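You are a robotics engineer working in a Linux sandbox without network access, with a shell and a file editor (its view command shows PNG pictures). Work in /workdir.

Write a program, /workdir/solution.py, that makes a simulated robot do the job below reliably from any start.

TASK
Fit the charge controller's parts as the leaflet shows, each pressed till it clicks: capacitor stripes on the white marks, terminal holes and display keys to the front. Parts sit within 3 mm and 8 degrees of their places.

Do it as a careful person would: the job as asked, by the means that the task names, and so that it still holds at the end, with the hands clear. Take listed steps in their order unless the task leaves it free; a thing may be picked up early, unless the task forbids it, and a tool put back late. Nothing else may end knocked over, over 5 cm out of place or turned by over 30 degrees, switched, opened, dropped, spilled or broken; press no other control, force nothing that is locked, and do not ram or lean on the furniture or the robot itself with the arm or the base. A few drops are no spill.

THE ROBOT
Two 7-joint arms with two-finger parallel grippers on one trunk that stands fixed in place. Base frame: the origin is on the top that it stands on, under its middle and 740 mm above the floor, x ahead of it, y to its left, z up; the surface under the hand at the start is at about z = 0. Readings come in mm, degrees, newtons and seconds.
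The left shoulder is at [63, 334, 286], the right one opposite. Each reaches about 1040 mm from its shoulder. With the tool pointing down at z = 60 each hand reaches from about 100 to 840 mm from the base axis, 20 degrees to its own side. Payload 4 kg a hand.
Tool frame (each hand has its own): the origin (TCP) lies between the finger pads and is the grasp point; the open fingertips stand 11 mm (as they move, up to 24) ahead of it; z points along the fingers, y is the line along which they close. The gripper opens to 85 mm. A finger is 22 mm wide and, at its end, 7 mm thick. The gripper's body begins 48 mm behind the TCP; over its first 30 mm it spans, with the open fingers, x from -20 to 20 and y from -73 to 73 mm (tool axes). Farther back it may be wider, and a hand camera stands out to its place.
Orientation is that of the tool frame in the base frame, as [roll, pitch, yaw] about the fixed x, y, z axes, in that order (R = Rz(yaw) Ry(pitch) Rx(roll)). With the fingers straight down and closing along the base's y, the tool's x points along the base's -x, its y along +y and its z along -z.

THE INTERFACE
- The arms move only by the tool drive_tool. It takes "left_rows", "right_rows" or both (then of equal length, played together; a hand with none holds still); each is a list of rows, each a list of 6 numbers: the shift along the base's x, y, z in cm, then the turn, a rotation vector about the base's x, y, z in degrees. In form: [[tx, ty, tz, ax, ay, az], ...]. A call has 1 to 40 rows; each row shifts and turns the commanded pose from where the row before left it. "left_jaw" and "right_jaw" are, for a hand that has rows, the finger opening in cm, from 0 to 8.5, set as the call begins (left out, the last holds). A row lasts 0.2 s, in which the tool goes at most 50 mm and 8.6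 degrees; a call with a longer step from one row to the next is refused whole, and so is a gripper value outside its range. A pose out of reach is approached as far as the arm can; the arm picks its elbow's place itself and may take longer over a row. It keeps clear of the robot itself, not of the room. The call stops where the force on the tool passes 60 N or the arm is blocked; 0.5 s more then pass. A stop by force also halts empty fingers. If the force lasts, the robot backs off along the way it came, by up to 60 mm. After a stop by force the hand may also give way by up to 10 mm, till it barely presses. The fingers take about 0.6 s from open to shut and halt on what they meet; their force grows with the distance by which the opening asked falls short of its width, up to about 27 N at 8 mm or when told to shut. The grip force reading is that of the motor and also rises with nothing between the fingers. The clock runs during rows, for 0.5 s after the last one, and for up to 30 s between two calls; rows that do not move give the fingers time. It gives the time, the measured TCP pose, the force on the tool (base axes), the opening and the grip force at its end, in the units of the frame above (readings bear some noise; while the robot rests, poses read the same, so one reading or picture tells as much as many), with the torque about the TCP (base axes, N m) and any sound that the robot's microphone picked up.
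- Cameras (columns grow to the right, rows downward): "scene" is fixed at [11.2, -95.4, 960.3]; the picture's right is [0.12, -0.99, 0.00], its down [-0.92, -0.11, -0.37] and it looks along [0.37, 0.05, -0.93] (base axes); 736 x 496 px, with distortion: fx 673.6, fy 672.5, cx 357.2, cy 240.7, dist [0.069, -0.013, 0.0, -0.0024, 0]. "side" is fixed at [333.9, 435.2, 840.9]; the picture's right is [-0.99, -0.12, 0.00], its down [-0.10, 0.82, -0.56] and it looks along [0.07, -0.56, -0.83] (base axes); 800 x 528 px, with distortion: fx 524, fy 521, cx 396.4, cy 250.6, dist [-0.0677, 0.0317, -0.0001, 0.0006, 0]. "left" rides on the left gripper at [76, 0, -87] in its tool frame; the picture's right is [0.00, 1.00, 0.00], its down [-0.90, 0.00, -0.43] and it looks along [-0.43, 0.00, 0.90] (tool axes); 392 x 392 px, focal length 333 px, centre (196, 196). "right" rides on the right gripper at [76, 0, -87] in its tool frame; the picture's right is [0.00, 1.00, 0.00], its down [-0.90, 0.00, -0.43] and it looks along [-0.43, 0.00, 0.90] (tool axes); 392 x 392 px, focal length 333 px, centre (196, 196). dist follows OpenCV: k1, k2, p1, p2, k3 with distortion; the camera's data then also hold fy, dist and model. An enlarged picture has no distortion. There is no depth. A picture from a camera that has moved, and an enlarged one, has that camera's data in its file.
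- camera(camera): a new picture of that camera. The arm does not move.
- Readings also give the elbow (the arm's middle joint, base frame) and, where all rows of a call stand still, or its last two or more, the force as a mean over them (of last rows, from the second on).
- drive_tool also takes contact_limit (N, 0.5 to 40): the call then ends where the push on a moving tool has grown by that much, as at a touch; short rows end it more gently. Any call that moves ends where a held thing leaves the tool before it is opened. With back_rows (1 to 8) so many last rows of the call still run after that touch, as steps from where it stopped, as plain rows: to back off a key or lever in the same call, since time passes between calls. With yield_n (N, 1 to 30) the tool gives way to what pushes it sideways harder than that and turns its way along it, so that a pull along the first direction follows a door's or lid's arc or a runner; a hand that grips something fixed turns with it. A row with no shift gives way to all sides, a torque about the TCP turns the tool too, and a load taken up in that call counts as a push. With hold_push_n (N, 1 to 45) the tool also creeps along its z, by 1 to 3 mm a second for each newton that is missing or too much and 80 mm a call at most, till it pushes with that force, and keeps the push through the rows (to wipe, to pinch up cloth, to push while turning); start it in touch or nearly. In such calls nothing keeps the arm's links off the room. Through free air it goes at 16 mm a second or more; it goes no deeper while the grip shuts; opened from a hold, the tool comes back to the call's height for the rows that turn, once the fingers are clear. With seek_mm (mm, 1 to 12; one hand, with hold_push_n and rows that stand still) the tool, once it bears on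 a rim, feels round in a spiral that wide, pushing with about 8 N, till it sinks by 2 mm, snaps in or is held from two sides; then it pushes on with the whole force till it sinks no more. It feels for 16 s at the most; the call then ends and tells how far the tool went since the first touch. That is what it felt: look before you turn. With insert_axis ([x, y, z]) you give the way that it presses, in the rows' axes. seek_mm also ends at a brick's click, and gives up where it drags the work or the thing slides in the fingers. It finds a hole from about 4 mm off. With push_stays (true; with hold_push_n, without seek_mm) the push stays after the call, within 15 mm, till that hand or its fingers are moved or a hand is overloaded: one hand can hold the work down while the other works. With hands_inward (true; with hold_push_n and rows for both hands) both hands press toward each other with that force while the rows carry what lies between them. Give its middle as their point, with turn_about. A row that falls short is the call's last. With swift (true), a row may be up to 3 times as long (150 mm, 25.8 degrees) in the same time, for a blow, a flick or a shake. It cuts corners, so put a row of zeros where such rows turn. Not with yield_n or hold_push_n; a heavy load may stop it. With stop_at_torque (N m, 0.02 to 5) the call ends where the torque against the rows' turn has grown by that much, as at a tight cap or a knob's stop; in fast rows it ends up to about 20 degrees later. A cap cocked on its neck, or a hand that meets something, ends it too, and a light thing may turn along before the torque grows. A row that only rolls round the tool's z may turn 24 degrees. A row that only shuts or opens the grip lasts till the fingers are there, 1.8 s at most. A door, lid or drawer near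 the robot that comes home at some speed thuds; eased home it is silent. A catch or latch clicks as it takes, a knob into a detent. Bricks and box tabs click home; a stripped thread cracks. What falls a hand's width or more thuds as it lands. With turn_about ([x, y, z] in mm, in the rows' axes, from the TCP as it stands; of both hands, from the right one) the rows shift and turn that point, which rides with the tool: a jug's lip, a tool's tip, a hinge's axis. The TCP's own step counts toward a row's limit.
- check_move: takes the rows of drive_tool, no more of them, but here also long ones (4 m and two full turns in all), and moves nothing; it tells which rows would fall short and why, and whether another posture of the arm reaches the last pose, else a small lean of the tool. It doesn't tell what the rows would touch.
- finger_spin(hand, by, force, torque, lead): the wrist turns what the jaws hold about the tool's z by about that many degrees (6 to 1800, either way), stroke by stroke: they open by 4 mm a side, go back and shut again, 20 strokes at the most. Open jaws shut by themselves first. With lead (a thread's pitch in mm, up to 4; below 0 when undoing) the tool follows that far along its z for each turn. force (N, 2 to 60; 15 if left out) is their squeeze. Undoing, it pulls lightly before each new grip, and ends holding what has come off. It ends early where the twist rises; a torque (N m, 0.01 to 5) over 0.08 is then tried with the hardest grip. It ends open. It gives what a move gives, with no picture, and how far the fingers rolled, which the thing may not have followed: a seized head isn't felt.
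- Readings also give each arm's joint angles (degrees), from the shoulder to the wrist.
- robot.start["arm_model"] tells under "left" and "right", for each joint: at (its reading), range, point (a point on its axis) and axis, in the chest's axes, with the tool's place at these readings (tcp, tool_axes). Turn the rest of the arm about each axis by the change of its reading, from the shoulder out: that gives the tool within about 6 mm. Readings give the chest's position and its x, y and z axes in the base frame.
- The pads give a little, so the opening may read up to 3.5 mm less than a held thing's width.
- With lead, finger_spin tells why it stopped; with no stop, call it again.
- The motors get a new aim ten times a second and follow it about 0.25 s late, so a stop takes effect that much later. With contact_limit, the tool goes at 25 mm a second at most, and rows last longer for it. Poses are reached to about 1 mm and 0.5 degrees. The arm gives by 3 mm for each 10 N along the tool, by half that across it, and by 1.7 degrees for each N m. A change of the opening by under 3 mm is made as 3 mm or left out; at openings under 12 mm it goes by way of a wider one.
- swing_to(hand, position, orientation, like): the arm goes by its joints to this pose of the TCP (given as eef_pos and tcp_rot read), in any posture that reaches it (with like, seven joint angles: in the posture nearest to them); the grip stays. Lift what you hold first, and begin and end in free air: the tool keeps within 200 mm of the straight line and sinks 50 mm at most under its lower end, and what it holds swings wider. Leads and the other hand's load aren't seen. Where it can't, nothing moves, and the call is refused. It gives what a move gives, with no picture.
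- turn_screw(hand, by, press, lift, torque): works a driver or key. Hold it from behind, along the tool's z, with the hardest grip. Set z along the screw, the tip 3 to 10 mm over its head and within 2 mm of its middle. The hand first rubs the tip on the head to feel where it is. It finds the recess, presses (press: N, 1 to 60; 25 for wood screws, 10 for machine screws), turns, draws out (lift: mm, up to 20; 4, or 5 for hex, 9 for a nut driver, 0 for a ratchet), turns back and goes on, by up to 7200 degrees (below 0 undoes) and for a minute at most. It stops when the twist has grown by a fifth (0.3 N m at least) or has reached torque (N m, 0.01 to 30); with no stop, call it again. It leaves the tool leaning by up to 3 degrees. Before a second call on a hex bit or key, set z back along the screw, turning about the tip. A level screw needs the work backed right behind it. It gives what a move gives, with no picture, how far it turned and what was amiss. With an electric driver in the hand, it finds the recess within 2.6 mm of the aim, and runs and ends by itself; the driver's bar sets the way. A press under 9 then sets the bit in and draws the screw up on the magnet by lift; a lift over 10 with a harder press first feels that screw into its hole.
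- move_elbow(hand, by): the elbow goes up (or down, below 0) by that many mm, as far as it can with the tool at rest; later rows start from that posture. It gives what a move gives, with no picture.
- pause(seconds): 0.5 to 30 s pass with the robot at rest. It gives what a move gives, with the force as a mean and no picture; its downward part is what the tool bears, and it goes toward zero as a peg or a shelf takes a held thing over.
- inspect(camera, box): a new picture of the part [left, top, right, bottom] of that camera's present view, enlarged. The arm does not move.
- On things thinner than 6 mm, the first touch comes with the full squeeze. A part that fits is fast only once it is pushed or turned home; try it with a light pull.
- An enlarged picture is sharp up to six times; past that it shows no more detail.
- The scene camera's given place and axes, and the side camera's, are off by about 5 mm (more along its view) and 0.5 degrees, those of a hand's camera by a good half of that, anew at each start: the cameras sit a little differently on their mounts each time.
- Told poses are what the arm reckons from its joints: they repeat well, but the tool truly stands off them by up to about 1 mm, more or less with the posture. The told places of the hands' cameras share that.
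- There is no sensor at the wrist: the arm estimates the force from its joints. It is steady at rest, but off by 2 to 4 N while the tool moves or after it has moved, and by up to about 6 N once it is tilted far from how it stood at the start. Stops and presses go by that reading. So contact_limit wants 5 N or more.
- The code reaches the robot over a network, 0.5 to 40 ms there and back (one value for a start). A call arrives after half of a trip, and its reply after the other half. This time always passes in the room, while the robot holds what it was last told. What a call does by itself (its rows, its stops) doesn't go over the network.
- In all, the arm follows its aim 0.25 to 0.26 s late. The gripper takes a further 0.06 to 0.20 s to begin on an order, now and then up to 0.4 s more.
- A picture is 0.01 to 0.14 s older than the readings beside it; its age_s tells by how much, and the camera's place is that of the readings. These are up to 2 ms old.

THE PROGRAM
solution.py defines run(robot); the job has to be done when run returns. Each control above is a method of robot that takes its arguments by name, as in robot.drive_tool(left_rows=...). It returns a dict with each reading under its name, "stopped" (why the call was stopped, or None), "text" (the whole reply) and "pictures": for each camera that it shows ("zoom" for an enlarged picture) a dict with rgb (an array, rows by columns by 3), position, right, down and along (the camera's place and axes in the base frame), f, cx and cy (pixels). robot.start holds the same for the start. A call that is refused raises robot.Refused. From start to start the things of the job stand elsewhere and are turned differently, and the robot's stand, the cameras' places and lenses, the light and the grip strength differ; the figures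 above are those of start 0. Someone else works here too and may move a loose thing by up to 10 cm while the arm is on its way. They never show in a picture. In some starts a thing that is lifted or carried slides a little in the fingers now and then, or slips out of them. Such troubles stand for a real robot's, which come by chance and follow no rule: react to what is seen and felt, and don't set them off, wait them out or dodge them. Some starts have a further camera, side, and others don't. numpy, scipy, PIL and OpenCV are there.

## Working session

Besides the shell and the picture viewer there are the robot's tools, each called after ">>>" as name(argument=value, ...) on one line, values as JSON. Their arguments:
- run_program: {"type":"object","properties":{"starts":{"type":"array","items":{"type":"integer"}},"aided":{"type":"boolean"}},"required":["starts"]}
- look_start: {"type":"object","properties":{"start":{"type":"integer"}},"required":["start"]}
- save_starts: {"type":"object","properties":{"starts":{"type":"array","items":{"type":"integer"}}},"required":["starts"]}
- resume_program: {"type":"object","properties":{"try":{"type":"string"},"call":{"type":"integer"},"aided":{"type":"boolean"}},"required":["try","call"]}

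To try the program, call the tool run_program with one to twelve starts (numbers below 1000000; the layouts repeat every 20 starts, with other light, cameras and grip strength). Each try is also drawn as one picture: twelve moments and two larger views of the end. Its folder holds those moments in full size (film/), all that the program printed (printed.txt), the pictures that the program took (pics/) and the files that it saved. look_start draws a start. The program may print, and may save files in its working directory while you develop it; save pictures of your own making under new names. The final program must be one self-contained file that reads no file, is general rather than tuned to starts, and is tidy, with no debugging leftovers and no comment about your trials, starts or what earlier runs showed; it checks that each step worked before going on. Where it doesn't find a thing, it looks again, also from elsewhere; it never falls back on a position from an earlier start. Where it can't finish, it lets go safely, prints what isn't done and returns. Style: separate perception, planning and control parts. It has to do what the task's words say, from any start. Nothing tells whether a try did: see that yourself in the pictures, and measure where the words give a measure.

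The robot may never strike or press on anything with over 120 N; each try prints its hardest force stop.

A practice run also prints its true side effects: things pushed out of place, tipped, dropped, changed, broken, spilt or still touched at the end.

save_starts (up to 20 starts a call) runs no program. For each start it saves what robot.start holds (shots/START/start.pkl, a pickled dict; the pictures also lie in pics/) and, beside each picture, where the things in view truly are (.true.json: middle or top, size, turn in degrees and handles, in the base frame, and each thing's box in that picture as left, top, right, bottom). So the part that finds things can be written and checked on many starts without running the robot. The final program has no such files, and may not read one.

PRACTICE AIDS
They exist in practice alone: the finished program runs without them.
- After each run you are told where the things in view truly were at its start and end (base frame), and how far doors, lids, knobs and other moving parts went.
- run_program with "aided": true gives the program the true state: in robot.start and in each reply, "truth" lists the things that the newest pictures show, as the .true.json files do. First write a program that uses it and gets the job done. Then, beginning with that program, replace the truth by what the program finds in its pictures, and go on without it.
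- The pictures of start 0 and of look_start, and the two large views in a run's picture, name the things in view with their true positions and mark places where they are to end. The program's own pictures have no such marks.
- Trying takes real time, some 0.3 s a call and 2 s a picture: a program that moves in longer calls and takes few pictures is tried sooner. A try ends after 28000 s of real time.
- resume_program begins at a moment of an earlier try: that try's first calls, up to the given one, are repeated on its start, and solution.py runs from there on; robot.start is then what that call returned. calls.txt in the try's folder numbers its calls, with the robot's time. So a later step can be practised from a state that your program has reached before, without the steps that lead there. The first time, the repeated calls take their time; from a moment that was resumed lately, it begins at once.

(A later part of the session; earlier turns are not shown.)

```bash
cd /workdir; cat src/40_plan.py src/41_kin.py src/42_grasp.py
```

```text
# ==========================================================================
# Planning
# ==========================================================================

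def tool_pose(position, angle, pitch=0.0):
    """Fingers down, the tool's x (the camera's side) towards `angle`; at a pitch of 25 the camera looks straight down."""
    return shift(*position) @ turn(z=angle) @ turn(x=180) @ turn(y=pitch)


def looking_at(point, distance, angle, pitch=0.0):
    """The tool's pose at which its camera has `point` in the middle of the picture."""
    camera = tool_pose((0, 0, 0), angle, pitch) @ CAMERA_MOUNT
    return tool_pose(np.asarray(point) - carry(camera, (0, 0, distance)), angle, pitch)


def path(start, end, step):
    """Poses along the straight way from one to the other."""
    way = offset(start, end)
    count = int(np.ceil(max(length(way[:3]) / step, length(way[3:]) / 8.0, 1)))
    return [start @ nudge(way * part / count) for part in range(1, count + 1)]


def raised(pose, height):
    """The pose, lifted to that height if it is lower."""
    return shift(z=max(height - pose[2, 3], 0.0)) @ pose


REST = {"left": tool_pose((300, 320, 220), 270), "right": tool_pose((300, -350, 220), 270)}
RAISED = {"left": tool_pose((412, 329, 660), 360, 40), "right": tool_pose((412, -329, 660), 360, 40)}
CALIBRATION_LOOKS = ((260, 270, 25), (210, 270, -5), (240, 360, 10), (210, 450, 0), (260, 450, 25))
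REVIEW_LOOK = (240, 270, 0)
TRAVEL_HEIGHT, SAFE_HEIGHT = 125.0, 340.0
BENCH_EDGES = np.array([735.0, 525.0])
PITCHES = range(-30, 71, 5)

# Where on the bench each fixture is sought, at which headings, and the steps from there to further viewpoints.
REGIONS = {"board": ((330, -50, BOARD_HEIGHT), np.arange(-150, -29, 7.5)),
           "left tray": ((330, 190, TRAY_HEIGHT), np.arange(-180, 1, 7.5)),
           "right tray": ((330, -290, TRAY_HEIGHT), np.arange(-180, 1, 7.5))}
SEARCH_STEPS = ((0, 0, 0), (100, 0, 0), (-100, 0, 0), (0, 90, 0), (0, -90, 0))

# The rounds of the search for a lost part: how credible a find must be, and how many sightings are followed up near
# its last known place and in each picture of the rest of the bench.
HUNTS = ((0.7, 3, 2), (0.58, 12, 5))

# Where a part that meets a rim is tried, across and along the line on which the fingers close.
FEELERS = ((0, 0), (0, 0), (1.1, 0), (-1.1, 0), (0, 0.7), (0, -0.7), (2.2, 0), (-2.2, 0))

# The small loop in which it is stirred there, under a light push.
STIR = [(0.6 * np.cos(angle), 0.4 * np.sin(angle)) for angle in np.radians(np.arange(0, 721, 60))] + [(0, 0)]


def beside(tool, across, along):
    """A pose of the tool, shifted level across and along the line on which the fingers close."""
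    return shift(*np.cross(tool[:3, 1], UP) * across + tool[:3, 1] * along) @ tool


def hunting_order(last, near, far):
    """Where to look for a lost part, at which headings of the hand, and how many sightings to follow up there."""
    places = sorted((np.array([x, y, 0.0]) for x in (190, 340, 500) for y in (210, -50, -310)),
                    key=lambda place: length(place - last))
    for middles, count in (([last], near), (places, far)):
        for middle, angles in product(middles, ((270, 315), (405, 450))):
            yield middle, angles, count


def side_of(place):
    return "left" if place[1] > -60 else "right"


def overview(point, arm, angles=(270, 315, 360, 405, 450)):
    """A pose from which an arm's camera looks down on the point and a good way round it."""
    poses = [looking_at(point, 340, angle, pitch) for pitch in (20, 5) for angle in angles]
    return min(poses, key=lambda pose: arm.posture(pose)[0] + 0.3 * lean(pose))


def squeezed(kind, held):
    """A part's pose in the tool's frame once the pads have centred it and laid it flat."""
    middle, line = kind.middle(held), held[1, :3]
    if kind.round and abs(line[2]) < 0.72:
        face = unit(line * (1, 1, 0))
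    else:
        face = np.sign(line) * (np.abs(line) == np.abs(line).max())
    swing = np.cross(held[:3, :3] @ unit(face), (0, 1, 0))
    return shift(*middle * (1, 0, 1)) @ turn(*unit(swing) * np.degrees(np.arcsin(length(swing)))) @ shift(*-middle) @ held

def bends(matrix):
    """The two sets of turns about z, y and z that make up a rotation."""
    bend = np.degrees(np.arccos(np.clip(matrix[2, 2], -1, 1)))
    first = np.degrees(np.arctan2(matrix[1, 2], matrix[0, 2]))
    last = heading(inverse(turn(z=first) @ turn(y=bend)) @ matrix)
    return np.array([first, bend, last]), wrapped(np.array([first + 180, -bend, last + 180]))


class Kinematics:
    """An arm's joints: where they put the tool, and which posture suits a pose of the tool.

    Postures to which the robot has found no way are barred.
    """

    MARGINS = np.array([30, 15, 30, 2.5, 30, 10, 20])
    SHOULDER_ROOM = 168.0

    def __init__(self, model, chest):
        self.angles, self.ranges = np.array(model["at"]), np.array(model["range"])
        self.points, self.axes = np.array(model["point"]) + chest, np.array(model["axis"])
        self.tool = shift(*np.array(model["tcp"]) + chest)
        self.tool[:3, :3] = np.array(model["tool_axes"]).T
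        links = self.links(np.zeros(7))
        joints = [carry(links[i], self.points[i]) for i in (1, 3, 5)] + [self.pose(np.zeros(7))[:3, 3]]
        self.shoulder, (self.upper, self.fore, self.hand) = joints[0], length(np.diff(joints, axis=0))
        self.senses = np.array([np.sign((link[:3, :3] @ axis).sum()) for link, axis in zip(links, self.axes)])
        self.barred = []

    def links(self, angles):
        links = [np.eye(4)]
        for point, axis, change in zip(self.points, self.axes, angles - self.angles):
            links.append(links[-1] @ shift(*point) @ turn(*axis * change) @ shift(*-point))
        return links

    def pose(self, angles):
        return self.links(angles)[7] @ self.tool

    def outboard(self, elbow, wrist, tool):
        """How far the arm stands out over the bench's far edge or its sides, where walls may be."""
        hand = carry(tool, [CAMERA_MOUNT[:3, 3], (0, 55, -50), (0, -55, -50), (0, 0, 0)])
        radii = np.array([75, 60, 40, 20, 20, 25])
        return (np.abs(np.r_[[elbow, wrist], hand][:, :2]) + radii[:, None] - BENCH_EDGES).max()

    def stays_in(self, start, end):
        """Whether the arm keeps over the bench as the joints go from one posture to the other."""
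        excess = []
        for share in np.linspace(0, 1, 9):
            links = self.links(start + (end - start) * share)
            excess.append(self.outboard(*(carry(links[i], self.points[i]) for i in (3, 5)), links[7] @ self.tool))
        return max(excess) < max(excess[0], 0.0) + 8

    def is_cramped(self, elbow, wrist, tool):
        """Whether the arm would come too near the trunk or its own shoulder, or reach too far across the trunk."""
        hand = carry(tool, [CAMERA_MOUNT[:3, 3] * 0.5, CAMERA_MOUNT[:3, 3], (0, 0, 0), (0, 0, -100)])
        ahead, out = (np.array([elbow, wrist, hand[0]])[:, :2] * (1, np.sign(self.shoulder[1]))).T
        return (out[0] < 15 or out[1] < -240 or ((ahead[1:] < (140, 130)) & (out[1:] < 200)).any() or
                length(hand - self.shoulder).min() < self.SHOULDER_ROOM)

    def solve(self, tool, swivel):
        """The strain and the joint angles for a tool pose, the elbow turned by `swivel` from its highest place."""
        wrist = carry(tool, (0, 0, -self.hand))
        reach, way = length(wrist - self.shoulder), unit(wrist - self.shoulder)
        along = (reach ** 2 + self.upper ** 2 - self.fore ** 2) / (2 * reach)
        if reach > self.upper + self.fore - 8 or along >= self.upper:
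            return np.inf, None
        hinge = turn(*way * swivel)[:3, :3] @ unit(np.cross(UP, way))
        upper = (way * along + np.cross(way, hinge) * np.sqrt(self.upper ** 2 - along ** 2)) / self.upper
        elbow = self.shoulder + upper * self.upper
        outboard = self.outboard(elbow, wrist, tool)
        if outboard > 0 or self.is_cramped(elbow, wrist, tool):
            return np.inf, None
        frame = np.eye(4)
        frame[:3, :3] = np.c_[np.cross(hinge, upper), hinge, upper]
        fold = np.degrees(np.arccos(np.clip(upper @ unit(wrist - elbow), -1, 1)))
        first = min(bends(frame), key=lambda a: abs(a[0]) + abs(a[2]))
        last = min(bends(inverse(frame @ turn(y=fold)) @ tool @ turn(z=180)), key=lambda a: abs(a[0]) + 90 * (a[1] < 0))
        angles = np.r_[first, fold, last] * self.senses
        if (np.abs(angles - self.ranges.mean(axis=1)) > np.ptp(self.ranges, axis=1) / 2 - self.MARGINS).any():
            return np.inf, None
        if any(np.abs(angles - other).max() < 10 for other in self.barred):
            return np.inf, None
        strain = (swivel / 25) ** 2 + ((angles[[2, 4, 6]] / (90, 90, 120)) ** 2).sum()
        return strain + (max(outboard + 30, 0) / 10) ** 2, angles

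    def posture(self, *tools):
        """The least strain with which the arm takes all these poses, and its joint angles for the first."""
        best = np.inf, None
        for swivel in sorted(span(45, 15), key=abs):
            if (swivel / 25) ** 2 < best[0] and self.solve(tools[-1], swivel)[0] < best[0]:
                strains, angles = zip(*(self.solve(tool, swivel) for tool in tools))
                if max(strains) < best[0]:
                    best = max(strains), angles[0]
        return best

    def bulge(self, start, end):
        """How far the tool leaves the straight line as the joints go from one posture to the other; 1 is harmless."""
        places = np.array([self.pose(start + (end - start) * share)[:3, 3] for share in np.linspace(0, 1, 9)])
        gone = (places - places[0])[:, :2]
        along = np.clip(gone @ gone[-1] / max(gone[-1] @ gone[-1], 1.0), 0, 1)
        aside = length(gone - np.outer(along, gone[-1])).max()
        dip = min(places[0, 2], places[-1, 2]) - places[:, 2].min()
        return max(aside / 35, dip / 15)

    def aloft(self, angles):
        """The pose and the joint angles at which the arm, bent like that, is lifted well up from its shoulder."""
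        for lift in range(0, 41, 5):
            lifted = angles - lift * self.senses * np.eye(7)[1]
            if self.pose(lifted)[2, 3] > SAFE_HEIGHT - 20:
                break
        return self.pose(lifted), lifted

    def waypoints(self, start, end, share):
        """Poses with their joint angles, that share of the way: on the straight line, and where the joints lead.

        The farther a pose lies off the line, the higher it is, for tall things may stand there.
        """
        angles = start + (end - start) * share
        swung = self.pose(angles)
        place = raised(self.pose(start) * (1 - share) + self.pose(end) * share, TRAVEL_HEIGHT + 15)[:3, 3]
        straight = shift(*place - swung[:3, 3]) @ swung
        _, posture = self.posture(straight)
        if posture is not None and length(posture - angles) < min(0.6 * length(start - angles), 90):
            yield straight, posture
        yield raised(swung, min(place[2] + length((swung[:3, 3] - place)[:2]), SAFE_HEIGHT)), angles




class Relief:
    """How high the things on the bench stand, with a margin round each. One part may be left out."""

    def __init__(self, bench, but=None):
        cells = np.zeros(MAP_SIZE[::-1], np.float32)
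        hulls = [carry(pose, hull) for shape, pose in bench.things(but) for hull in shape.hulls]
        for hull in sorted(hulls, key=lambda points: points[:, 2].max()):
            outline = cv2.convexHull(np.round((hull[:, :2] - MAP_CORNER) * 16).astype(np.int32))
            cv2.fillConvexPoly(cells, outline, max(float(hull[:, 2].max()), 0.0), shift=4)
        strange = cv2.resize(bench.ground.heights(bench.things()), tuple(MAP_SIZE), interpolation=cv2.INTER_NEAREST)
        self.cells = np.maximum(cv2.dilate(cells, disc(1)), strange)

    def heights(self, points):
        x, y = np.clip(np.round(points[..., :2] - MAP_CORNER).astype(int), 0, MAP_SIZE - 1).T
        return self.cells[y, x].T

    def clearance(self, points):
        return float((points[:, 2] - self.heights(points)).min())

    def admits(self, tool, width, opening):
        """Whether the hand touches nothing at that pose, while its fingers go between these two openings."""
        return self.clearance(carry(tool, hand_points(round(width), round(opening)))) > 0.3

    def clearings(self, middle):
        """Places on open table round a point; those that are near and have most room about them are first."""
        room = cv2.distanceTransform((self.cells <= 0).astype(np.uint8), cv2.DIST_L2, 5)
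        places = lattice((-215, 150), (-300, 330), (0, 0), 36)[::2] + middle * (1, 1, 0)
        x, y = np.clip(np.round(places[:, :2] - MAP_CORNER).astype(int), 0, MAP_SIZE - 1).T
        order = np.argsort(0.05 * length(places - middle) - np.minimum(room[y, x], 75))
        return places[order[room[y, x][order] > 33]]


@lru_cache(maxsize=None)
def hand_points(width, opening):
    """Points that fill the hand, in the tool's frame, while its fingers go between these two openings."""
    tip, inner, outer = fingertip(width), width / 2, opening / 2
    finger = np.concatenate([lattice((-11, 11), (inner, outer + 7), (tip - 37, tip), 3),
                             lattice((-8, 8), (outer + 7, outer + 14), (tip - 37, tip - 9), 4),
                             lattice((-20, 20), (inner, outer + 36), (-60, tip - 40), 8)])
    return np.concatenate([finger, finger * (1, -1, 1), lattice((-40, 40), (-48, 48), (-140, -78), 16),
                           lattice((-20, 20), (-48, 48), (-78, -48), 12), lattice((40, 105), (-24, 24), (-125, -75), 10),
                           lattice((-46, 46), (-46, 46), (-350, -140), 23)])


def viewpoints(point, relief, arm, count):
    """Poses from which an arm's camera sees a point: from above first, then aslant from different sides."""
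    options = []
    for angle, pitch in product(range(0, 360, 45), (25, 10, -10, 55)):
        tool = looking_at(point, 180, angle, pitch)
        sight = (tool @ CAMERA_MOUNT)[:3, 2]
        tool = shift(*sight * min((TRAVEL_HEIGHT - tool[2, 3]) / sight[2], 0.0)) @ tool
        strain, angles = arm.posture(tool)
        if strain < 30 and relief.admits(tool, 85, 85):
            options.append((tool, sight, strain, angles))
    chosen = []

    def merit(option):
        _, sight, strain, angles = option
        if not chosen:
            return -2 * length(sight + UP) - 0.03 * strain
        apart = min(length(sight - other[1]) for other in chosen)
        return apart - 0.01 * strain - 0.0005 * np.abs(angles - chosen[-1][3]).max()

    while options and len(chosen) < count:
        chosen.append(options.pop(int(np.argmax([merit(option) for option in options]))))
    return [option[0] for option in chosen]


@dataclass
class Grasp:
    """A way to hold a part.

    tool: its pose in the part's frame as the fingers close. held: the part's
    pose in the tool's frame once they have. width: of the part between the
< truncated lines 290-304 >
... enough as it lies, along which fingers can grip it; with their costs."""
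    if not kind.round:
        lines = [(np.eye(3)[0], 0.0)] if kind is DISPLAY else [(np.eye(3)[0], 6.0), (np.eye(3)[1], 0.0)]
    elif abs(pose[2, 2]) > 0.98:
        lines = [(turn(z=angle)[:3, 1], abs(angle) / 45) for angle in range(-75, 91, 15)]
    else:
        lines = [(unit(np.cross(pose[2, :3], UP)), 0.0)]
    return [(line, cost) for line, cost in lines + [(UP, 30.0)] if abs(pose[2, :3] @ line) < 0.72]


def flanks(kind, held):
    """What the pads meet of a part at that pose in the tool's frame.

    Gives the places (x, z) on a 1 mm grid, and for each pad how far the part
    stands out there and whether it is flat to the pad.
    """
    corners = carry(held, kind.shape.corners)
    x, z = np.meshgrid(*(np.arange(corners[:, axis].min() + 0.4, corners[:, axis].max(), 1.0) for axis in (0, 2)))
    places, scene, sides = np.c_[x.ravel(), z.ravel()], Scene([(kind.shape, held)]), []
    for side in (1, -1):
        eyes = np.insert(places, 1, 100 * side, axis=1)
        distance, _, normals = scene.cast(eyes, np.tile((0.0, -side, 0.0), (len(eyes), 1)))
        sides.append((100 - distance, normals[:, 1] * side > 0.96))
    hit = np.isfinite(sides[0][0])
    return places[hit], np.array([out[hit] for out, _ in sides]), np.array([flat[hit] for _, flat in sides])


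def grasps(kind, pose):
    """The ways to take a part as it lies, the best first. What stands round it is not considered."""
    middle, upright = kind.middle(pose), lean(pose) < 4
    lowest = pose[2, 3] + kind.tips if upright else carry(pose, kind.shape.corners)[:, 2].min() + 1.2
    alongs, heights = np.reshape(np.meshgrid(span(18, 1.5), lowest - middle[2] + np.array([0, 2, 4, 7, 10, 14])), (2, -1))
    found = []
    for (line, price), sense in product(closing_lines(kind, pose), (1, -1)):
        way = pose[:3, :3] @ line * sense
        frame = tool_pose(middle, np.degrees(np.arctan2(way[0], -way[1])))
        lying = inverse(frame) @ pose
        level = squeezed(kind, lying)
        places, outs, flats = flanks(kind, level)
        extent = 2 * np.abs(carry(lying, kind.shape.corners)[:, 1]).max()
        for pitch in PITCHES:
            axes = turn(y=pitch)[:3, :3][::2, ::2]
            ends = np.c_[alongs, -heights - 11 * abs(axes[0, 1])]
            across, ahead = np.moveaxis((places - ends[:, None]) @ axes, -1, 0)
            under = (np.abs(across) < 11.5) & (ahead < 0.5)
            outermost = np.where(under[:, None], outs, -99.0).max(axis=2)
            touch = flats & (outs > outermost[..., None] - 0.6) & ((np.abs(across) < 10.5) & (ahead < -0.5))[:, None]
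            areas = touch.sum(axis=2)
            for index in np.flatnonzero((areas.min(axis=1) >= 8) & (np.abs(np.diff(outermost)[:, 0]) < 1.5)):
                area, width = areas[index].min(), outermost[index].sum()
                centres = touch[index] @ places / areas[index, :, None]
                if length(centres[0] - centres[1]) < 3:
                    tool = shift(ends[index, 0], 0, ends[index, 1]) @ turn(y=pitch) @ shift(z=-fingertip(width))
                    margin = np.abs(across[index] @ touch[index, 0] / areas[index, 0])
                    cost = (price + (pitch / 12) ** 2 + 150 / area + heights[index] - heights[0] +
                            (centres[0, 0] / 2) ** 2 + (margin / 4) ** 2 + (alongs[index] / 10) ** 2 + (way[2] * 10) ** 2)
                    true = abs(way[2]) < 0.15
                    found.append(Grasp(inverse(lying) @ tool, inverse(tool) @ level, width, extent,
                                       true, true and area >= 20 and abs(centres[0, 0]) < 5, cost))
    return sorted(found, key=lambda grasp: grasp.cost)


def pinches(kind, pose):
    """Rough ways to take a part across any of its sides, only to bring it into the open. The best are first."""
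    points, centre = carry(pose, np.r_[kind.shape.corners, kind.shape.edges[:, 0]]), carry(pose, kind.shape.centre)
    found = []
    for angle, pitch, along, rise in product(range(0, 360, 15), (0, -15, 15, 30, 45), span(12, 4), (1.2, 3.5, 7, 11)):
        height = points[:, 2].min() + rise + 11 * abs(np.sin(np.radians(pitch)))
        tips = tool_pose((*centre[:2], height), angle) @ shift(x=along) @ turn(y=pitch)
        local = carry(inverse(tips), points)
        under = local[(np.abs(local[:, 0]) < 11) & (local[:, 2] < -1.5)]
        if len(under) > 10 and np.ptp(under[:, 1]) > 4:
            ends = under[[under[:, 1].argmin(), under[:, 1].argmax()]]
            width = ends[1, 1] - ends[0, 1]
            tool = inverse(pose) @ tips @ shift(0, ends[:, 1].mean(), -fingertip(width))
            extent = 2 * np.abs(carry(inverse(tool), kind.shape.corners)[:, 1]).max()
            cost = width / 2 + rise + (pitch / 15) ** 2 + (along / 4) ** 2
            found.append(Grasp(tool, inverse(tool), width, extent, cost=cost, slack=max(0.5 * width, 3.0)))
    return sorted(found, key=lambda grasp: grasp.cost)


def grounded(kind, pose):
    """The pose in which a part, turned like that, stands on the table at the origin."""
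    level = shift(*-kind.middle(pose)) @ pose
    return shift(z=-carry(level, kind.shape.corners)[:, 2].min()) @ level


def toppled(kind, pose):
    """How a part comes to rest when it is let go like that."""
    for step in np.geomspace(3, 0.1, 150):
        corners = (kind.shape.corners - kind.shape.centre) @ pose[:3, :3].T
        pose = turn(*unit(np.cross(corners[corners[:, 2].argmin()], UP)) * step) @ pose
    return grounded(kind, pose)


def attitudes(kind, pose):
    """The ways to let a part go, as it lies or tipped, each with how it comes to rest. The gentlest are first."""
    lines = [unit(pose[:3, :3] @ line * (1, 1, 0)) for line, _ in closing_lines(kind, pose)[::3 if kind.round else 1]]
    tipped = [turn(*line * angle) @ pose for line in lines for angle in (90, -90, 75, -75, 60, -60)]
    pairs = [(grounded(kind, each), toppled(kind, each)) for each in (toppled(kind, pose), pose, *tipped)]
    return sorted(pairs, key=lambda pair: round(carry(pair[0] - pair[1], kind.shape.centre)[2]))


@dataclass
class Plan:
    """An arm, its grasp, how far it opens for it, and the pose to which it brings the part."""
    side: str
    grasp: Grasp
    opening: float
    goal: np.ndarray
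    cost: float


def is_foreign(arm, place):
    """Whether a place lies well on the other arm's side."""
    return (place[1] + 60) * np.sign(arm.shoulder[1]) < -110


def before(tool):
    """The pose from which the hand looks at what it is going to take."""
    return raised(tool @ shift(z=-75), TRAVEL_HEIGHT)


def is_steep(tool):
    """Whether the fingers point down enough, and close nearly level, for work on the bench."""
    pitch = np.degrees(np.arctan2(tool[2, 0], -tool[2, 2]))
    return abs(tool[2, 1]) < 0.2 and PITCHES[0] - 3 < pitch < PITCHES[-1] + 3


def spares_table(tool, width):
    """Whether the hand can work at that pose over bare table."""
    return is_steep(tool) and carry(tool, hand_points(round(width), round(width + 5)))[:, 2].min() > 0.3


def assorted(ways, serves):
    """Of the grasps that serve, the first for each direction of the hand."""
    chosen = {}
    for way in ways:
        direction = tuple(np.round(way.tool[:3, :3], 1).flat)
        if direction not in chosen and serves(way):
            chosen[direction] = way
    return list(chosen.values())


class Planner:
    """Finds the moves for one part, among the other things as they stand."""

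    EASY, HARD = 12.0, 60.0
    GAPS = 12.0, 5.0, 2.5

    def __init__(self, bench, part, arms):
        self.bench, self.part, self.kind, self.arms = bench, part, part.kind, arms
        self.relief, self.strains, self.limit = Relief(bench, part), {}, self.HARD

    def strain(self, side, tool):
        """How hard it is for an arm to come to that pose from above; remembered for poses that are alike."""
        key = side, *np.round(tool[:3, :3], 1).flat, *np.round(tool[:3, 3] / 25)
        if key not in self.strains:
            arm = self.arms[side]
            strain = arm.posture(before(tool), raised(tool, TRAVEL_HEIGHT), tool)[0]
            self.strains[key] = strain + 25 * is_foreign(arm, tool[:3, 3])
        return self.strains[key] if self.strains[key] < self.limit else np.inf

    def takers(self, pose, grasp, gap=GAPS[-1]):
        """The arms that can take the part at a pose with that grasp, opening so much wider than it is."""
        tool = pose @ grasp.tool
        room = self.relief.admits(tool, grasp.width, grasp.extent + gap)
        return {side for side in self.arms if room and self.strain(side, tool) < np.inf}

    def deliveries(self, grasp, goals):
        """The arms and goals to which a grasp can bring the part, with their costs."""
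        for goal in goals:
            tool = goal @ inverse(grasp.held)
            if is_steep(tool) and self.relief.admits(tool, grasp.width, grasp.width + 5):
                for side in self.arms:
                    cost = self.strain(side, tool) + ((180 - lean(tool)) / 20) ** 2
                    if cost < self.limit:
                        yield side, goal, cost

    def move(self, pose, ways, goals):
        """The easiest plan that takes the part at a pose in one of these ways to one of the goals, or None."""
        best = None
        for grasp in ways:
            if best and grasp.cost > best.cost - 2:
                break
            tool = pose @ grasp.tool
            gap = next((gap for gap in self.GAPS if self.relief.admits(tool, grasp.width, grasp.extent + gap)), None)
            for side, goal, cost in self.deliveries(grasp, goals if gap else ()):
                cost += grasp.cost + 12 / gap + self.strain(side, tool)
                if cost < (best.cost if best else np.inf):
                    best = Plan(side, grasp, grasp.extent + gap, goal, cost)
        return best

    @cached_property
    def spots(self):
        """For each place on open table, but that where the part lies, the poses there in all headings."""
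        here = self.part.last if self.part.pose is None else self.part.pose[:3, 3]
        return [[shift(*place) @ turn(z=angle) for angle in range(0, 360, 15)]
                for place in self.relief.clearings(self.bench.board.pose[:3, 3]) if length(place - here) > 35]

    def lay_down(self, ways, release, suits=None):
        """A plan that lets the part go in that attitude, at the best place that has a suitable spot; or None."""
        pose = self.part.pose
        ways = assorted(ways, lambda way: spares_table(release @ inverse(way.held), way.width) and self.takers(pose, way))
        plans = (self.move(pose, ways, [spot @ release for spot in spots if not suits or suits(spot)]) for spots in self.spots if ways)
        return next(filter(None, plans), None)

    def leads_on(self, rest, homes):
        """A test of spots: whether the part, resting there even a little askew, can be taken to one of `homes`."""
        onward = assorted(grasps(self.kind, rest), lambda way: way.true and any(self.deliveries(way, homes)))
        onward = [(way, {side for side, _, _ in self.deliveries(way, homes)}) for way in onward]
        return lambda spot: any(all(sides & self.takers(spot @ turn(z=error) @ rest, way, 5) for error in (0, -7, 7))
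                                for way, sides in onward)

    def prepare(self, ways, homes):
        """A plan that lays the part down so that the next move can take it to one of `homes`, or None."""
        plans = (self.lay_down(ways, release, self.leads_on(rest, homes))
                 for release, rest in attitudes(self.kind, self.part.pose) if lean(rest) < 105)
        return next(filter(None, plans), None)

    def turn_over(self, ways):
        """A plan that lays the part down elsewhere, as nearly upright as it will lie, or None."""
        pairs = sorted(attitudes(self.kind, self.part.pose), key=lambda pair: lean(pair[1]) // 40)
        return next(filter(None, (self.lay_down(ways, release) for release, _ in pairs)), None)

    def free(self):
        """A plan that gets the part out of a tight place as it lies, or None."""
        pose = self.part.pose
        return self.lay_down(self.untried(pinches(self.kind, pose)), grounded(self.kind, pose))

    def untried(self, ways):
        """The grasps that are not like one that has failed."""
        return [way for way in ways
                if all(length(offset(way.held, miss) / (2, 2, 2, 12, 12, 12)) > 1 for miss in self.part.misses)]

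    def next_move(self):
        """The next move on the part's way to its seat, or None; and the site in which it ends, or None.

        A part that lies badly goes by way of a slot, or is first laid down
        elsewhere. Two easy moves are better than a hard one.
        """
        part = self.part
        seats, slots = part.seat.turns(self.kind.period), self.bench.vacancies(self.kind)
        ways = self.untried(grasps(self.kind, part.pose))
        routes = (([way for way in ways if way.firm], seats),
                  ([way for way in ways if way.true and not part.site], slots),
                  ([way for way in ways if way.true], seats))
        for self.limit in (self.HARD,) if part.site else (self.EASY, self.HARD):
            for choice, sites in routes:
                plan = self.move(part.pose, choice, [site.pose for site in sites])
                if plan:
                    return plan, min(sites, key=lambda site: length(offset(site.pose, plan.goal)))
            plan = self.prepare(ways, [site.pose for site in seats + slots])
            if plan:
                return plan, None
        return self.turn_over(ways) or self.free(), None

    def riddance(self, side, tool, held, width):
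        """A pose in which an arm can lay down the part that it holds so: on open table, or else where it is."""
        grasp, pose = Grasp(inverse(held), held, width, width), tool @ held
        for (release, _), spots in product(attitudes(self.kind, pose), self.spots[:12]):
            options = [option for option in self.deliveries(grasp, spots @ release) if option[0] == side]
            _, goal, cost = min(options, key=lambda option: option[2], default=(side, None, np.inf))
            if cost < 2 * self.EASY:
                return goal
        return shift(z=-self.relief.clearance(carry(pose, self.kind.shape.corners))) @ pose

    def press(self):
        """The side and the tool's pose for pressing on the part's top with shut fingers, or None."""
        top = carry(self.part.pose, (0, 0, self.kind.size[2] + fingertip(0)))
        tools = [tool_pose(top, heading(self.part.pose) + angle) for angle in range(0, 360, 45)]
        options = [(side, tool) for side in self.arms for tool in tools
                   if self.relief.admits(shift(z=-2) @ tool, 0, 0) and self.strain(side, tool) < np.inf]
        return min(options, key=lambda option: self.strain(*option), default=None)
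```

```bash
cd /workdir; cat src/50_arm.py src/60_job.py
```

```text
# ==========================================================================
# Control
# ==========================================================================

class Setback(Exception):
    """A step didn't work."""


class Unreachable(Setback):
    """An arm can't get to a pose."""


class Lost(Exception):
    """A part can't be fitted."""


class Arm:
    """One arm with its gripper and its camera.

    The tool's told position is steadily a little off the one that its
    camera's place implies. All poses here are those of the camera.
    """

    def __init__(self, robot, side):
        self.robot, self.side, self.reply = robot, side, robot.start
        self.lens = robot.start["pictures"][side]
        self.kinematics = Kinematics(robot.start["arm_model"][side], np.array(robot.start["chest position"]))
        self.correction, self.datum, self.clicked = np.eye(4), 0.0, False
        self.load, self.held, self.width = None, np.eye(4), 0.0
        self.pose = self.aim = View(self.lens).tool
        self.bias = self.pose[:3, 3] - self.reading("eef_pos")

    def reading(self, name):
        return np.array(self.reply[f"{self.side}_{name}"], float)

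    @property
    def opening(self):
        return float(self.reading("opening"))

    def fingers(self):
        return gripper_shape(self.opening), self.pose

    def height_over(self, site):
        """How far the load stands over a site."""
        return (self.pose @ self.held)[2, 3] - site.pose[2, 3]

    def adjust(self, correction, datum):
        """Takes on how its camera truly sits, and by how much its heights read too low."""
        self.correction, self.datum, self.bias = correction, datum, self.bias + datum * UP
        self.pose, self.aim = shift(z=datum) @ self.pose, shift(z=datum) @ self.aim

    def take(self, reply):
        """Notes what a move reports. Tells whether it ran to its end."""
        self.reply = reply
        self.pose = shift(*self.reading("eef_pos") + self.bias)
        self.pose[:3, :3] = Rotation.from_euler("xyz", self.reading("tcp_rot"), degrees=True).as_matrix()
        self.clicked |= any(sound in str(reply.get("heard")) for sound in ("snap", "click"))
        if self.load and self.opening < 0.4 * self.width:
            self.load.lose(self.pose[:3, 3] * (1, 1, 0))
            self.load, self.aim = None, self.pose
            raise Setback("it slipped out of the fingers")
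        return not reply["stopped"]

    def drive(self, rows, jaw=None, **options):
        options[f"{self.side}_rows"] = [[float(value) for value in row] for row in rows]
        if jaw is not None:
            options[f"{self.side}_jaw"] = float(np.clip(jaw, 0, 85)) / 10
        return self.take(self.robot.drive_tool(**options))

    def move(self, *targets, jaw=None, step=40.0, rest=2, **options):
        """Goes straight through the targets. Tells whether it got to the last one."""
        poses = [self.aim]
        for target in targets:
            poses += path(poses[-1], target, step)
        rows = [np.r_[(b[:3, 3] - a[:3, 3]) / 10, rotation_vector(b @ inverse(a))] for a, b in zip(poses, poses[1:])]
        rows += [np.zeros(6)] * rest
        ended = all(self.drive(rows[first:first + 40], jaw, **options) for first in range(0, len(rows), 40))
        return self.arrive(targets[-1], ended)

    def arrive(self, target, ended):
        miss = offset(self.pose, target)
        there = ended and length(miss[:3]) < 3.0 and length(miss[3:]) < 1.5
        self.aim = target if there else self.pose
        return there

    def swing(self, target, angles):
        """Goes by the joints to a pose, in the posture nearest to these angles. Tells whether the arm would."""
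        if not self.kinematics.stays_in(self.reading("joint angles"), angles):
            note("OUTSIDE", self.reading("joint angles"), angles)
            return False
        turns = Rotation.from_matrix(target[:3, :3]).as_euler("xyz", degrees=True)
        try:
            reply = self.robot.swing_to(hand=self.side, position=(target[:3, 3] - self.bias).tolist(),
                                        orientation=turns.tolist(), like=angles.tolist())
        except self.robot.Refused as why:
            note("REFUSED", self.reading("joint angles"), angles, str(why)[:300])
            return False
        self.arrive(target, self.take(reply))
        if reply["stopped"]:
            self.kinematics.barred.append(angles)
            raise Setback("the arm was stopped on its way")
        return True

    def rise(self, height):
        if self.aim[2, 3] < height - 3:
            self.move(raised(self.aim, height), rest=1)
            if self.pose[2, 3] < TRAVEL_HEIGHT - 15:
                raise Setback("the arm was stopped on its way up")

    def cross(self, target, goal):
        """Swings to a pose and posture, in stages where the way is long. Tells whether it got there."""
        for _ in range(8):
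            now = self.reading("joint angles")
            stages = int(np.sqrt(self.kinematics.bulge(now, goal))) + 1
            if stages == 1 and self.swing(target, goal):
                return True
            if not any(self.swing(*point) for point in self.kinematics.waypoints(now, goal, 1 / max(stages, 2))):
                self.move(shift(*unit(target[:3, 3] + 100 * UP - self.aim[:3, 3]) * 60) @ self.aim)
        return False

    def travel(self, target, *later):
        """Goes up, and across to over the target, in a posture that also suits the poses that come later.

        A wide swing is made high up, over everything on the bench.
        """
        above = raised(target, TRAVEL_HEIGHT)
        for _ in range(2):
            _, goal = self.kinematics.posture(above, *later)
            if goal is None:
                break
            self.rise(TRAVEL_HEIGHT)
            if self.kinematics.bulge(self.reading("joint angles"), goal) > 2.5:
                self.rise(SAFE_HEIGHT)
                self.cross(*self.kinematics.aloft(goal))
            if self.cross(above, goal):
                return
            self.kinematics.barred.append(goal)
        raise Unreachable("the arm finds no way there")

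    def push(self, force, *targets):
        """Presses straight down with that force, and meanwhile passes over the targets."""
        steps = np.diff([pose[:2, 3] for pose in (self.pose, *targets)], axis=0) / 10
        self.drive([(x, y, 0, 0, 0, 0) for x, y in steps] + [np.zeros(6)] * 4, hold_push_n=force, insert_axis=[0, 0, -1])
        self.aim = self.pose

    def set_jaw(self, opening):
        self.drive([np.zeros(6)] * 3, opening)

    def release(self):
        """Lets go of the load and draws back."""
        self.load = None
        self.set_jaw(self.opening + 5)
        self.move(shift(z=25) @ self.aim, step=10, rest=0)

    def peer(self, tool, *zoom):
        """Takes a picture from a pose, with empty fingers well apart."""
        self.travel(tool)
        if not self.load and self.opening < 80:
            self.set_jaw(85)
        return self.look(*zoom)

    def tour(self, tools, *zoom):
        """Pictures from those of the poses that the arm gets to."""
        views = []
        for tool in tools:
            with suppress(Unreachable):
                views.append(self.peer(tool, *zoom))
        return views

    def look(self, point=None, radius=None):
        """A picture of the hand's camera; with a point, enlarged to the ball of that radius round it."""
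        if point is None:
            reply = self.robot.camera(camera=self.side)
        else:
            size, focal = self.lens["rgb"].shape[0], self.lens["f"]
            local = carry(inverse(self.pose @ CAMERA_MOUNT @ self.correction), point)
            half = int(np.clip(radius * focal / local[2], size / 12 + 1, size / 2))
            middle = np.clip(local[:2] / local[2] * focal + (self.lens["cx"], self.lens["cy"]), half, size - half)
            left, top = (int(value) - half for value in middle)
            reply = self.robot.inspect(camera=self.side, box=[left, top, left + 2 * half, top + 2 * half])
        picture, = reply["pictures"].values()
        view = View(picture, self.correction, self.datum)
        self.bias += 0.25 * (view.tool[:3, 3] - self.reading("eef_pos") - self.bias)
        self.pose = view.tool
        return view


class Job:
    """The steps of the work, each checked before the next."""

    STEPS = 45

    def __init__(self, robot):
        self.robot, self.bench = robot, Bench()
        self.arms = {side: Arm(robot, side) for side in REST}
        self.reach = {side: arm.kinematics for side, arm in self.arms.items()}

    def use(self, side, place=(0, 0, 0)):
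        """The arm of that side, once the other is out of its way to that place."""
        arm = self.arms[side]
        other, = (each for each in self.arms.values() if each is not arm)
        aside = (RAISED if is_foreign(arm.kinematics, place) else REST)[other.side]
        if length(offset(other.pose, aside)[:3]) > 10:
            other.travel(aside)
        return arm

    def around(self, arm, *but):
        """What an arm's camera may have in view, leaving out some things."""
        load = [(arm.load.kind.shape, arm.pose @ arm.held)] if arm.load and arm.load not in but else []
        return self.bench.things(*but) + [arm.fingers()] + load

    # Looking

    def survey(self):
        """Finds the board and the trays, and how the hands' cameras sit."""
        bench, board = self.bench, self.bench.board
        view = View(self.robot.start["pictures"]["scene"])
        bench.ground.note(view)
        for fixture in (board, *bench.trays):
            middle, headings = REGIONS[fixture.name]
            _, fixture.pose = locate(view, bench.contents(fixture), middle, 200, headings)
        self.sight(self.use(board.side), board, REGIONS[board.name][1])
        for tray in bench.trays:
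            arm, views = self.use(tray.side), []
            for look in CALIBRATION_LOOKS:
                views.append(arm.peer(looking_at(board.pose[:3, 3], *look), board.pose[:3, 3], 125))
                bench.ground.note(views[-1])
            correction, seen, support = calibrate(views, board.pose)
            arm.adjust(correction, BOARD_HEIGHT - seen[2, 3])
            board.pose = shift(z=arm.datum) @ seen
            note("cal", arm.side, offset(np.eye(4), arm.correction), seen[:3, 3], heading(board.pose), support)
            self.sight(arm, tray, REGIONS[tray.name][1])

    def sight(self, arm, fixture, headings=None):
        """Looks for a fixture where it was last seen, and failing that from other places."""
        region = REGIONS[fixture.name][0]
        headings = heading(fixture.pose) + span(37.5, 7.5) if headings is None else headings
        middles = [np.r_[fixture.pose[:2, 3], region[2]], *(np.add(region, step) for step in SEARCH_STEPS)]
        for middle in middles:
            for _ in range(2):
                view = arm.peer(overview(middle, arm.kinematics))
                self.bench.ground.note(view)
                fit = find_fixture(view, self.bench.contents(fixture), middle, 130, headings)
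                note("fixture", fixture.name, offset(fixture.pose, fit.pose), fit.support)
                centred = length((fit.pose[:3, 3] - middle)[:2]) < 35
                if centred and fit.support > 0.33:
                    fixture.pose = fit.pose
                    return
                if centred or fit.support < 0.25:
                    break
                middle = np.r_[fit.pose[:2, 3], region[2]]
        raise Setback(f"the {fixture.name} is not to be seen")

    def sight_close(self, arm, fixture):
        """Refines a fixture's pose from just over it. Tells whether it is still there."""
        fit = find_again(arm.look(), fixture, self.around(arm, fixture))
        note("close", fixture.name, offset(fixture.pose, fit.pose), fit.support)
        if fit.support > 0.45:
            fixture.pose = fit.pose
        return fit.support > 0.45

    def sight_load(self, arm):
        """Finds where the part now sits between the fingers."""
        kind = arm.load.kind
        note("CUR", arm.held)
        view = arm.look(kind.middle(arm.pose @ arm.held), 30)
        fit = find_held(view, kind, arm.held, self.around(arm, arm.load))
        note("hand", offset(view.tool @ arm.held, fit.pose), fit.support)
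        if fit.support < 0.3:
            raise Setback("it has turned in the fingers")
        arm.held = inverse(view.tool) @ fit.pose

    def examine(self, part, album, point, least):
        """Looks at a point from several sides. Tells whether the part lies there, and if so notes its pose."""
        arm, bench = self.use(side_of(point)), self.bench
        views = arm.tour(viewpoints(point, Relief(bench), arm.kinematics, 4), point, 48)
        if len(views) > 1:
            credit, pose = find_loose(views, album, point, bench.things(), bench.sites_for(part))
            if credit > least:
                part.settle(pose)
        return part.pose is not None

    def scan(self, album, last, near, far):
        """The places where a part may lie, from pictures round its last known place and then of all the bench."""
        tried = []
        for middle, angles, count in hunting_order(last, near, far):
            arm = self.use(side_of(middle))
            for view in arm.tour([overview(middle, arm.kinematics, angles)]):
                self.bench.ground.note(view)
                for point in sightings(view, album, self.bench, arm.fingers(), last)[:count]:
                    note("sighting", point)
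                    if all(length((point - other)[:2]) > 10 for other in tried):
                        tried.append(point)
                        yield point

    def hunt(self, part):
        """Seeks a part, beginning with the site at which it was lost. The board and the trays may have moved too."""
        bench, album = self.bench, Album(part.kind)
        sites = [site for site in bench.sites_for(part) if length((site.pose[:3, 3] - part.last)[:2]) < 10]
        for fixture in sorted((bench.board, *bench.trays), key=lambda each: each.side == side_of(part.last)):
            self.sight(self.use(fixture.side), fixture)
        for least, near, far in HUNTS:
            points = chain((part.kind.middle(site.pose) for site in sites[:1]), self.scan(album, part.last, near, far))
            if any(self.examine(part, album, point, least) for point in points):
                return
        raise Lost("it is nowhere to be seen")

    def review(self):
        """Looks at each fitted part again. One that isn't seen home in its seat is to be sought."""
        board = self.bench.board
        arm = self.use(board.side)
        arm.peer(looking_at(board.pose[:3, 3], *REVIEW_LOOK))
        if not self.sight_close(arm, board):
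            self.sight(arm, board)
            arm.peer(looking_at(board.pose[:3, 3], *REVIEW_LOOK))
        for part in self.bench.parts:
            middle = part.kind.middle(part.pose)
            fit = find_proud(arm.look(middle, 35), part.kind, part.pose, self.around(arm, part))
            note("review", part.kind.name, offset(part.pose, fit.pose), fit.support)
            if fit.support < 0.35 or length(offset(part.pose, fit.pose)[:3]) > 2.5:
                part.lose(middle)

    # Handling

    def pick(self, arm, part, plan):
        """Takes a part up, and notes how it sits between the fingers."""
        kind, grasp, expected = part.kind, plan.grasp, part.pose
        tool = expected @ grasp.tool
        arm.travel(before(tool), tool)
        arm.move(before(tool), jaw=plan.opening)
        part.lose(kind.middle(expected))
        views = [arm.look(kind.middle(expected), 35)]
        fit = find_near(views, kind, expected, self.around(arm), 6)
        note("above", offset(expected, fit.pose), fit.support)
        if fit.support < 0.4 or length(offset(expected, fit.pose)[:3]) > 5:
            raise Setback("it is not in its place")
        tool = fit.pose @ grasp.tool
        part.misses += (grasp.held,)
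        if not (arm.move(shift(z=35) @ tool, contact_limit=15) and arm.move(tool, step=5, contact_limit=8)):
            raise Setback("the fingers met something")
        views.append(arm.look(kind.middle(fit.pose), 28))
        near = find_near(views[1:], kind, fit.pose, self.around(arm), 1.6)
        pose = find_near(views, kind, fit.pose, self.around(arm), 0).pose
        note("at", offset(fit.pose, pose), near.support)
        if near.support < 0.33:
            raise Setback("it is not between the fingers")
        arm.set_jaw(0)
        if abs(arm.opening - grasp.width) > grasp.slack:
            arm.set_jaw(plan.opening)
            raise Setback("the fingers did not get hold of it")
        part.misses, part.clicked = part.misses[:-1], False
        arm.load, arm.held, arm.width = part, squeezed(kind, inverse(views[-1].tool) @ pose), arm.opening
        arm.move(shift(z=kind.lead + 4) @ arm.aim, step=4, rest=0)

    def feel(self, arm, site, tool):
        """Lowers the held part onto a site and stirs it there. Tells whether it has gone in."""
        kind = arm.load.kind
        arm.move(shift(z=kind.lead + 2.5) @ tool, step=5)
        arm.move(shift(z=-3) @ tool, step=2, rest=0, contact_limit=6)
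        note("touch", offset(site.pose, arm.pose @ arm.held))
        loop = [beside(tool, *step) for step in STIR]
        for force, targets in ((10, ()), (11, loop), (16, loop)):
            if arm.clicked or arm.height_over(site) < kind.entered:
                return True
            if force < 15 or kind.stiff or arm.height_over(site) < kind.lead - 1:
                arm.push(force, *targets)
                note("rim", force, arm.height_over(site))
        return arm.clicked or arm.height_over(site) < kind.entered

    def enter(self, arm, site):
        """Brings the held part to a seat or a slot, and tries there till it goes in."""
        arm.travel(*[site.pose @ inverse(arm.held)] * 2)
        arm.clicked = False
        for attempt, feeler in enumerate(FEELERS):
            arm.move(shift(z=arm.load.kind.lead + 10) @ site.pose @ inverse(arm.held), step=5 if attempt else 40)
            if self.sight_close(arm, site.fixture):
                self.sight_load(arm)
                if self.feel(arm, site, beside(site.pose @ inverse(arm.held), *feeler)):
                    return
            else:
                self.sight(arm, site.fixture)
                arm.travel(*[site.pose @ inverse(arm.held)] * 2)
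        raise Setback("it does not go in")

    def insert(self, arm, site):
        """Sets the held part in a site. In its seat it is pressed, as far as the grip bears it, till it clicks."""
        part = arm.load
        self.enter(arm, site)
        part.site = site
        for force in (15, 19, 23, 26) if part.seated else (8,):
            if not arm.clicked and arm.height_over(site) > -1.5:
                arm.push(force)
                note("push", force, arm.height_over(site), arm.clicked)
        part.clicked = arm.clicked and part.seated
        arm.release()

    def lay(self, arm, goal):
        """Lays the held part down on the table. It may roll or tip, so it is to be sought there."""
        part, tool = arm.load, goal @ inverse(arm.held)
        arm.travel(tool, tool)
        if arm.move(shift(z=15) @ tool, contact_limit=15):
            arm.move(shift(z=-4) @ tool, step=2, rest=0, contact_limit=5)
        note("laid", (arm.pose @ arm.held)[2, 3] - goal[2, 3])
        part.lose(part.kind.middle(goal))
        arm.release()

    def press(self, part):
        """Presses on the top of a part that stands in its seat, till it clicks."""
        kind, seat = part.kind, part.site
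        plan = Planner(self.bench, part, self.reach).press()
        if plan is None:
            raise Setback("there is no room to press on it")
        arm, tool = self.use(plan[0]), plan[1]
        arm.travel(before(tool), tool)
        arm.move(before(tool), jaw=0)
        fit = find_proud(arm.look(kind.middle(seat.pose), 35), kind, seat.pose, self.around(arm, part))
        note("seated", offset(seat.pose, fit.pose), fit.support)
        if fit.support < 0.4:
            part.lose(kind.middle(seat.pose))
            raise Setback("it does not stand in its seat")
        arm.clicked = False
        arm.move(shift(z=kind.lead + 4) @ tool)
        arm.move(shift(z=-3) @ tool, step=2, rest=0, contact_limit=6)
        for force in (15, 22, 29, 36):
            if not arm.clicked:
                arm.push(force)
                note("push", force, arm.pose[2, 3] - tool[2, 3], arm.clicked)
        part.clicked = arm.clicked
        arm.move(shift(z=25) @ arm.aim, step=10)

    def empty_hands(self):
        for arm in self.arms.values():
            if arm.load:
                planner = Planner(self.bench, arm.load, self.reach)
                self.lay(arm, planner.riddance(arm.side, arm.pose, arm.held, arm.width))

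    # The order of the work

    def advance(self, part):
        """Takes the next step towards fitting a part."""
        self.empty_hands()
        if part.pose is None:
            return self.hunt(part)
        if part.seated:
            return self.press(part)
        plan, site = Planner(self.bench, part, self.reach).next_move()
        if plan is None:
            part.misses = ()
            part.lose(part.kind.middle(part.pose))
            raise Setback("there is no way to take it up")
        arm = self.use(plan.side, part.pose[:3, 3])
        note("plan", site and site.fixture.name, arm.side, 180 - lean(part.pose @ plan.grasp.tool), 180 - lean(plan.goal @ inverse(plan.grasp.held)), plan.grasp.width, plan.opening, plan.goal[:3, 3])
        self.pick(arm, part, plan)
        if site:
            self.insert(arm, site)
        else:
            self.lay(arm, plan.goal)

    def fit(self, part):
        note("=====", part.kind.name)
        for _ in range(self.STEPS):
            try:
                self.advance(part)
            except Setback as setback:
                note("TROUBLE", setback)
                print(f"{part.kind.name}: {setback}")
            if part.fitted:
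                return
        raise Lost("it could not be fitted")

    def work(self):
        self.survey()
        for _ in range(3):
            for part in self.bench.parts:
                if not part.fitted:
                    self.fit(part)
            self.review()
            if all(part.fitted for part in self.bench.parts):
                return

    def withdraw(self):
        """Lets go of anything held and takes both hands clear."""
        with suppress(Setback):
            self.empty_hands()
        for arm in self.arms.values():
            with suppress(Setback):
                arm.travel(REST[arm.side])


def run(robot):
    job = Job(robot)
    try:
        job.work()
    except (Setback, Lost) as trouble:
        print(f"Stopped: {trouble}.")
    job.withdraw()
    left = [part.kind.name for part in job.bench.parts if not part.fitted]
    print(f"Not fitted: {', '.join(left)}." if left else "All parts are fitted.")
```

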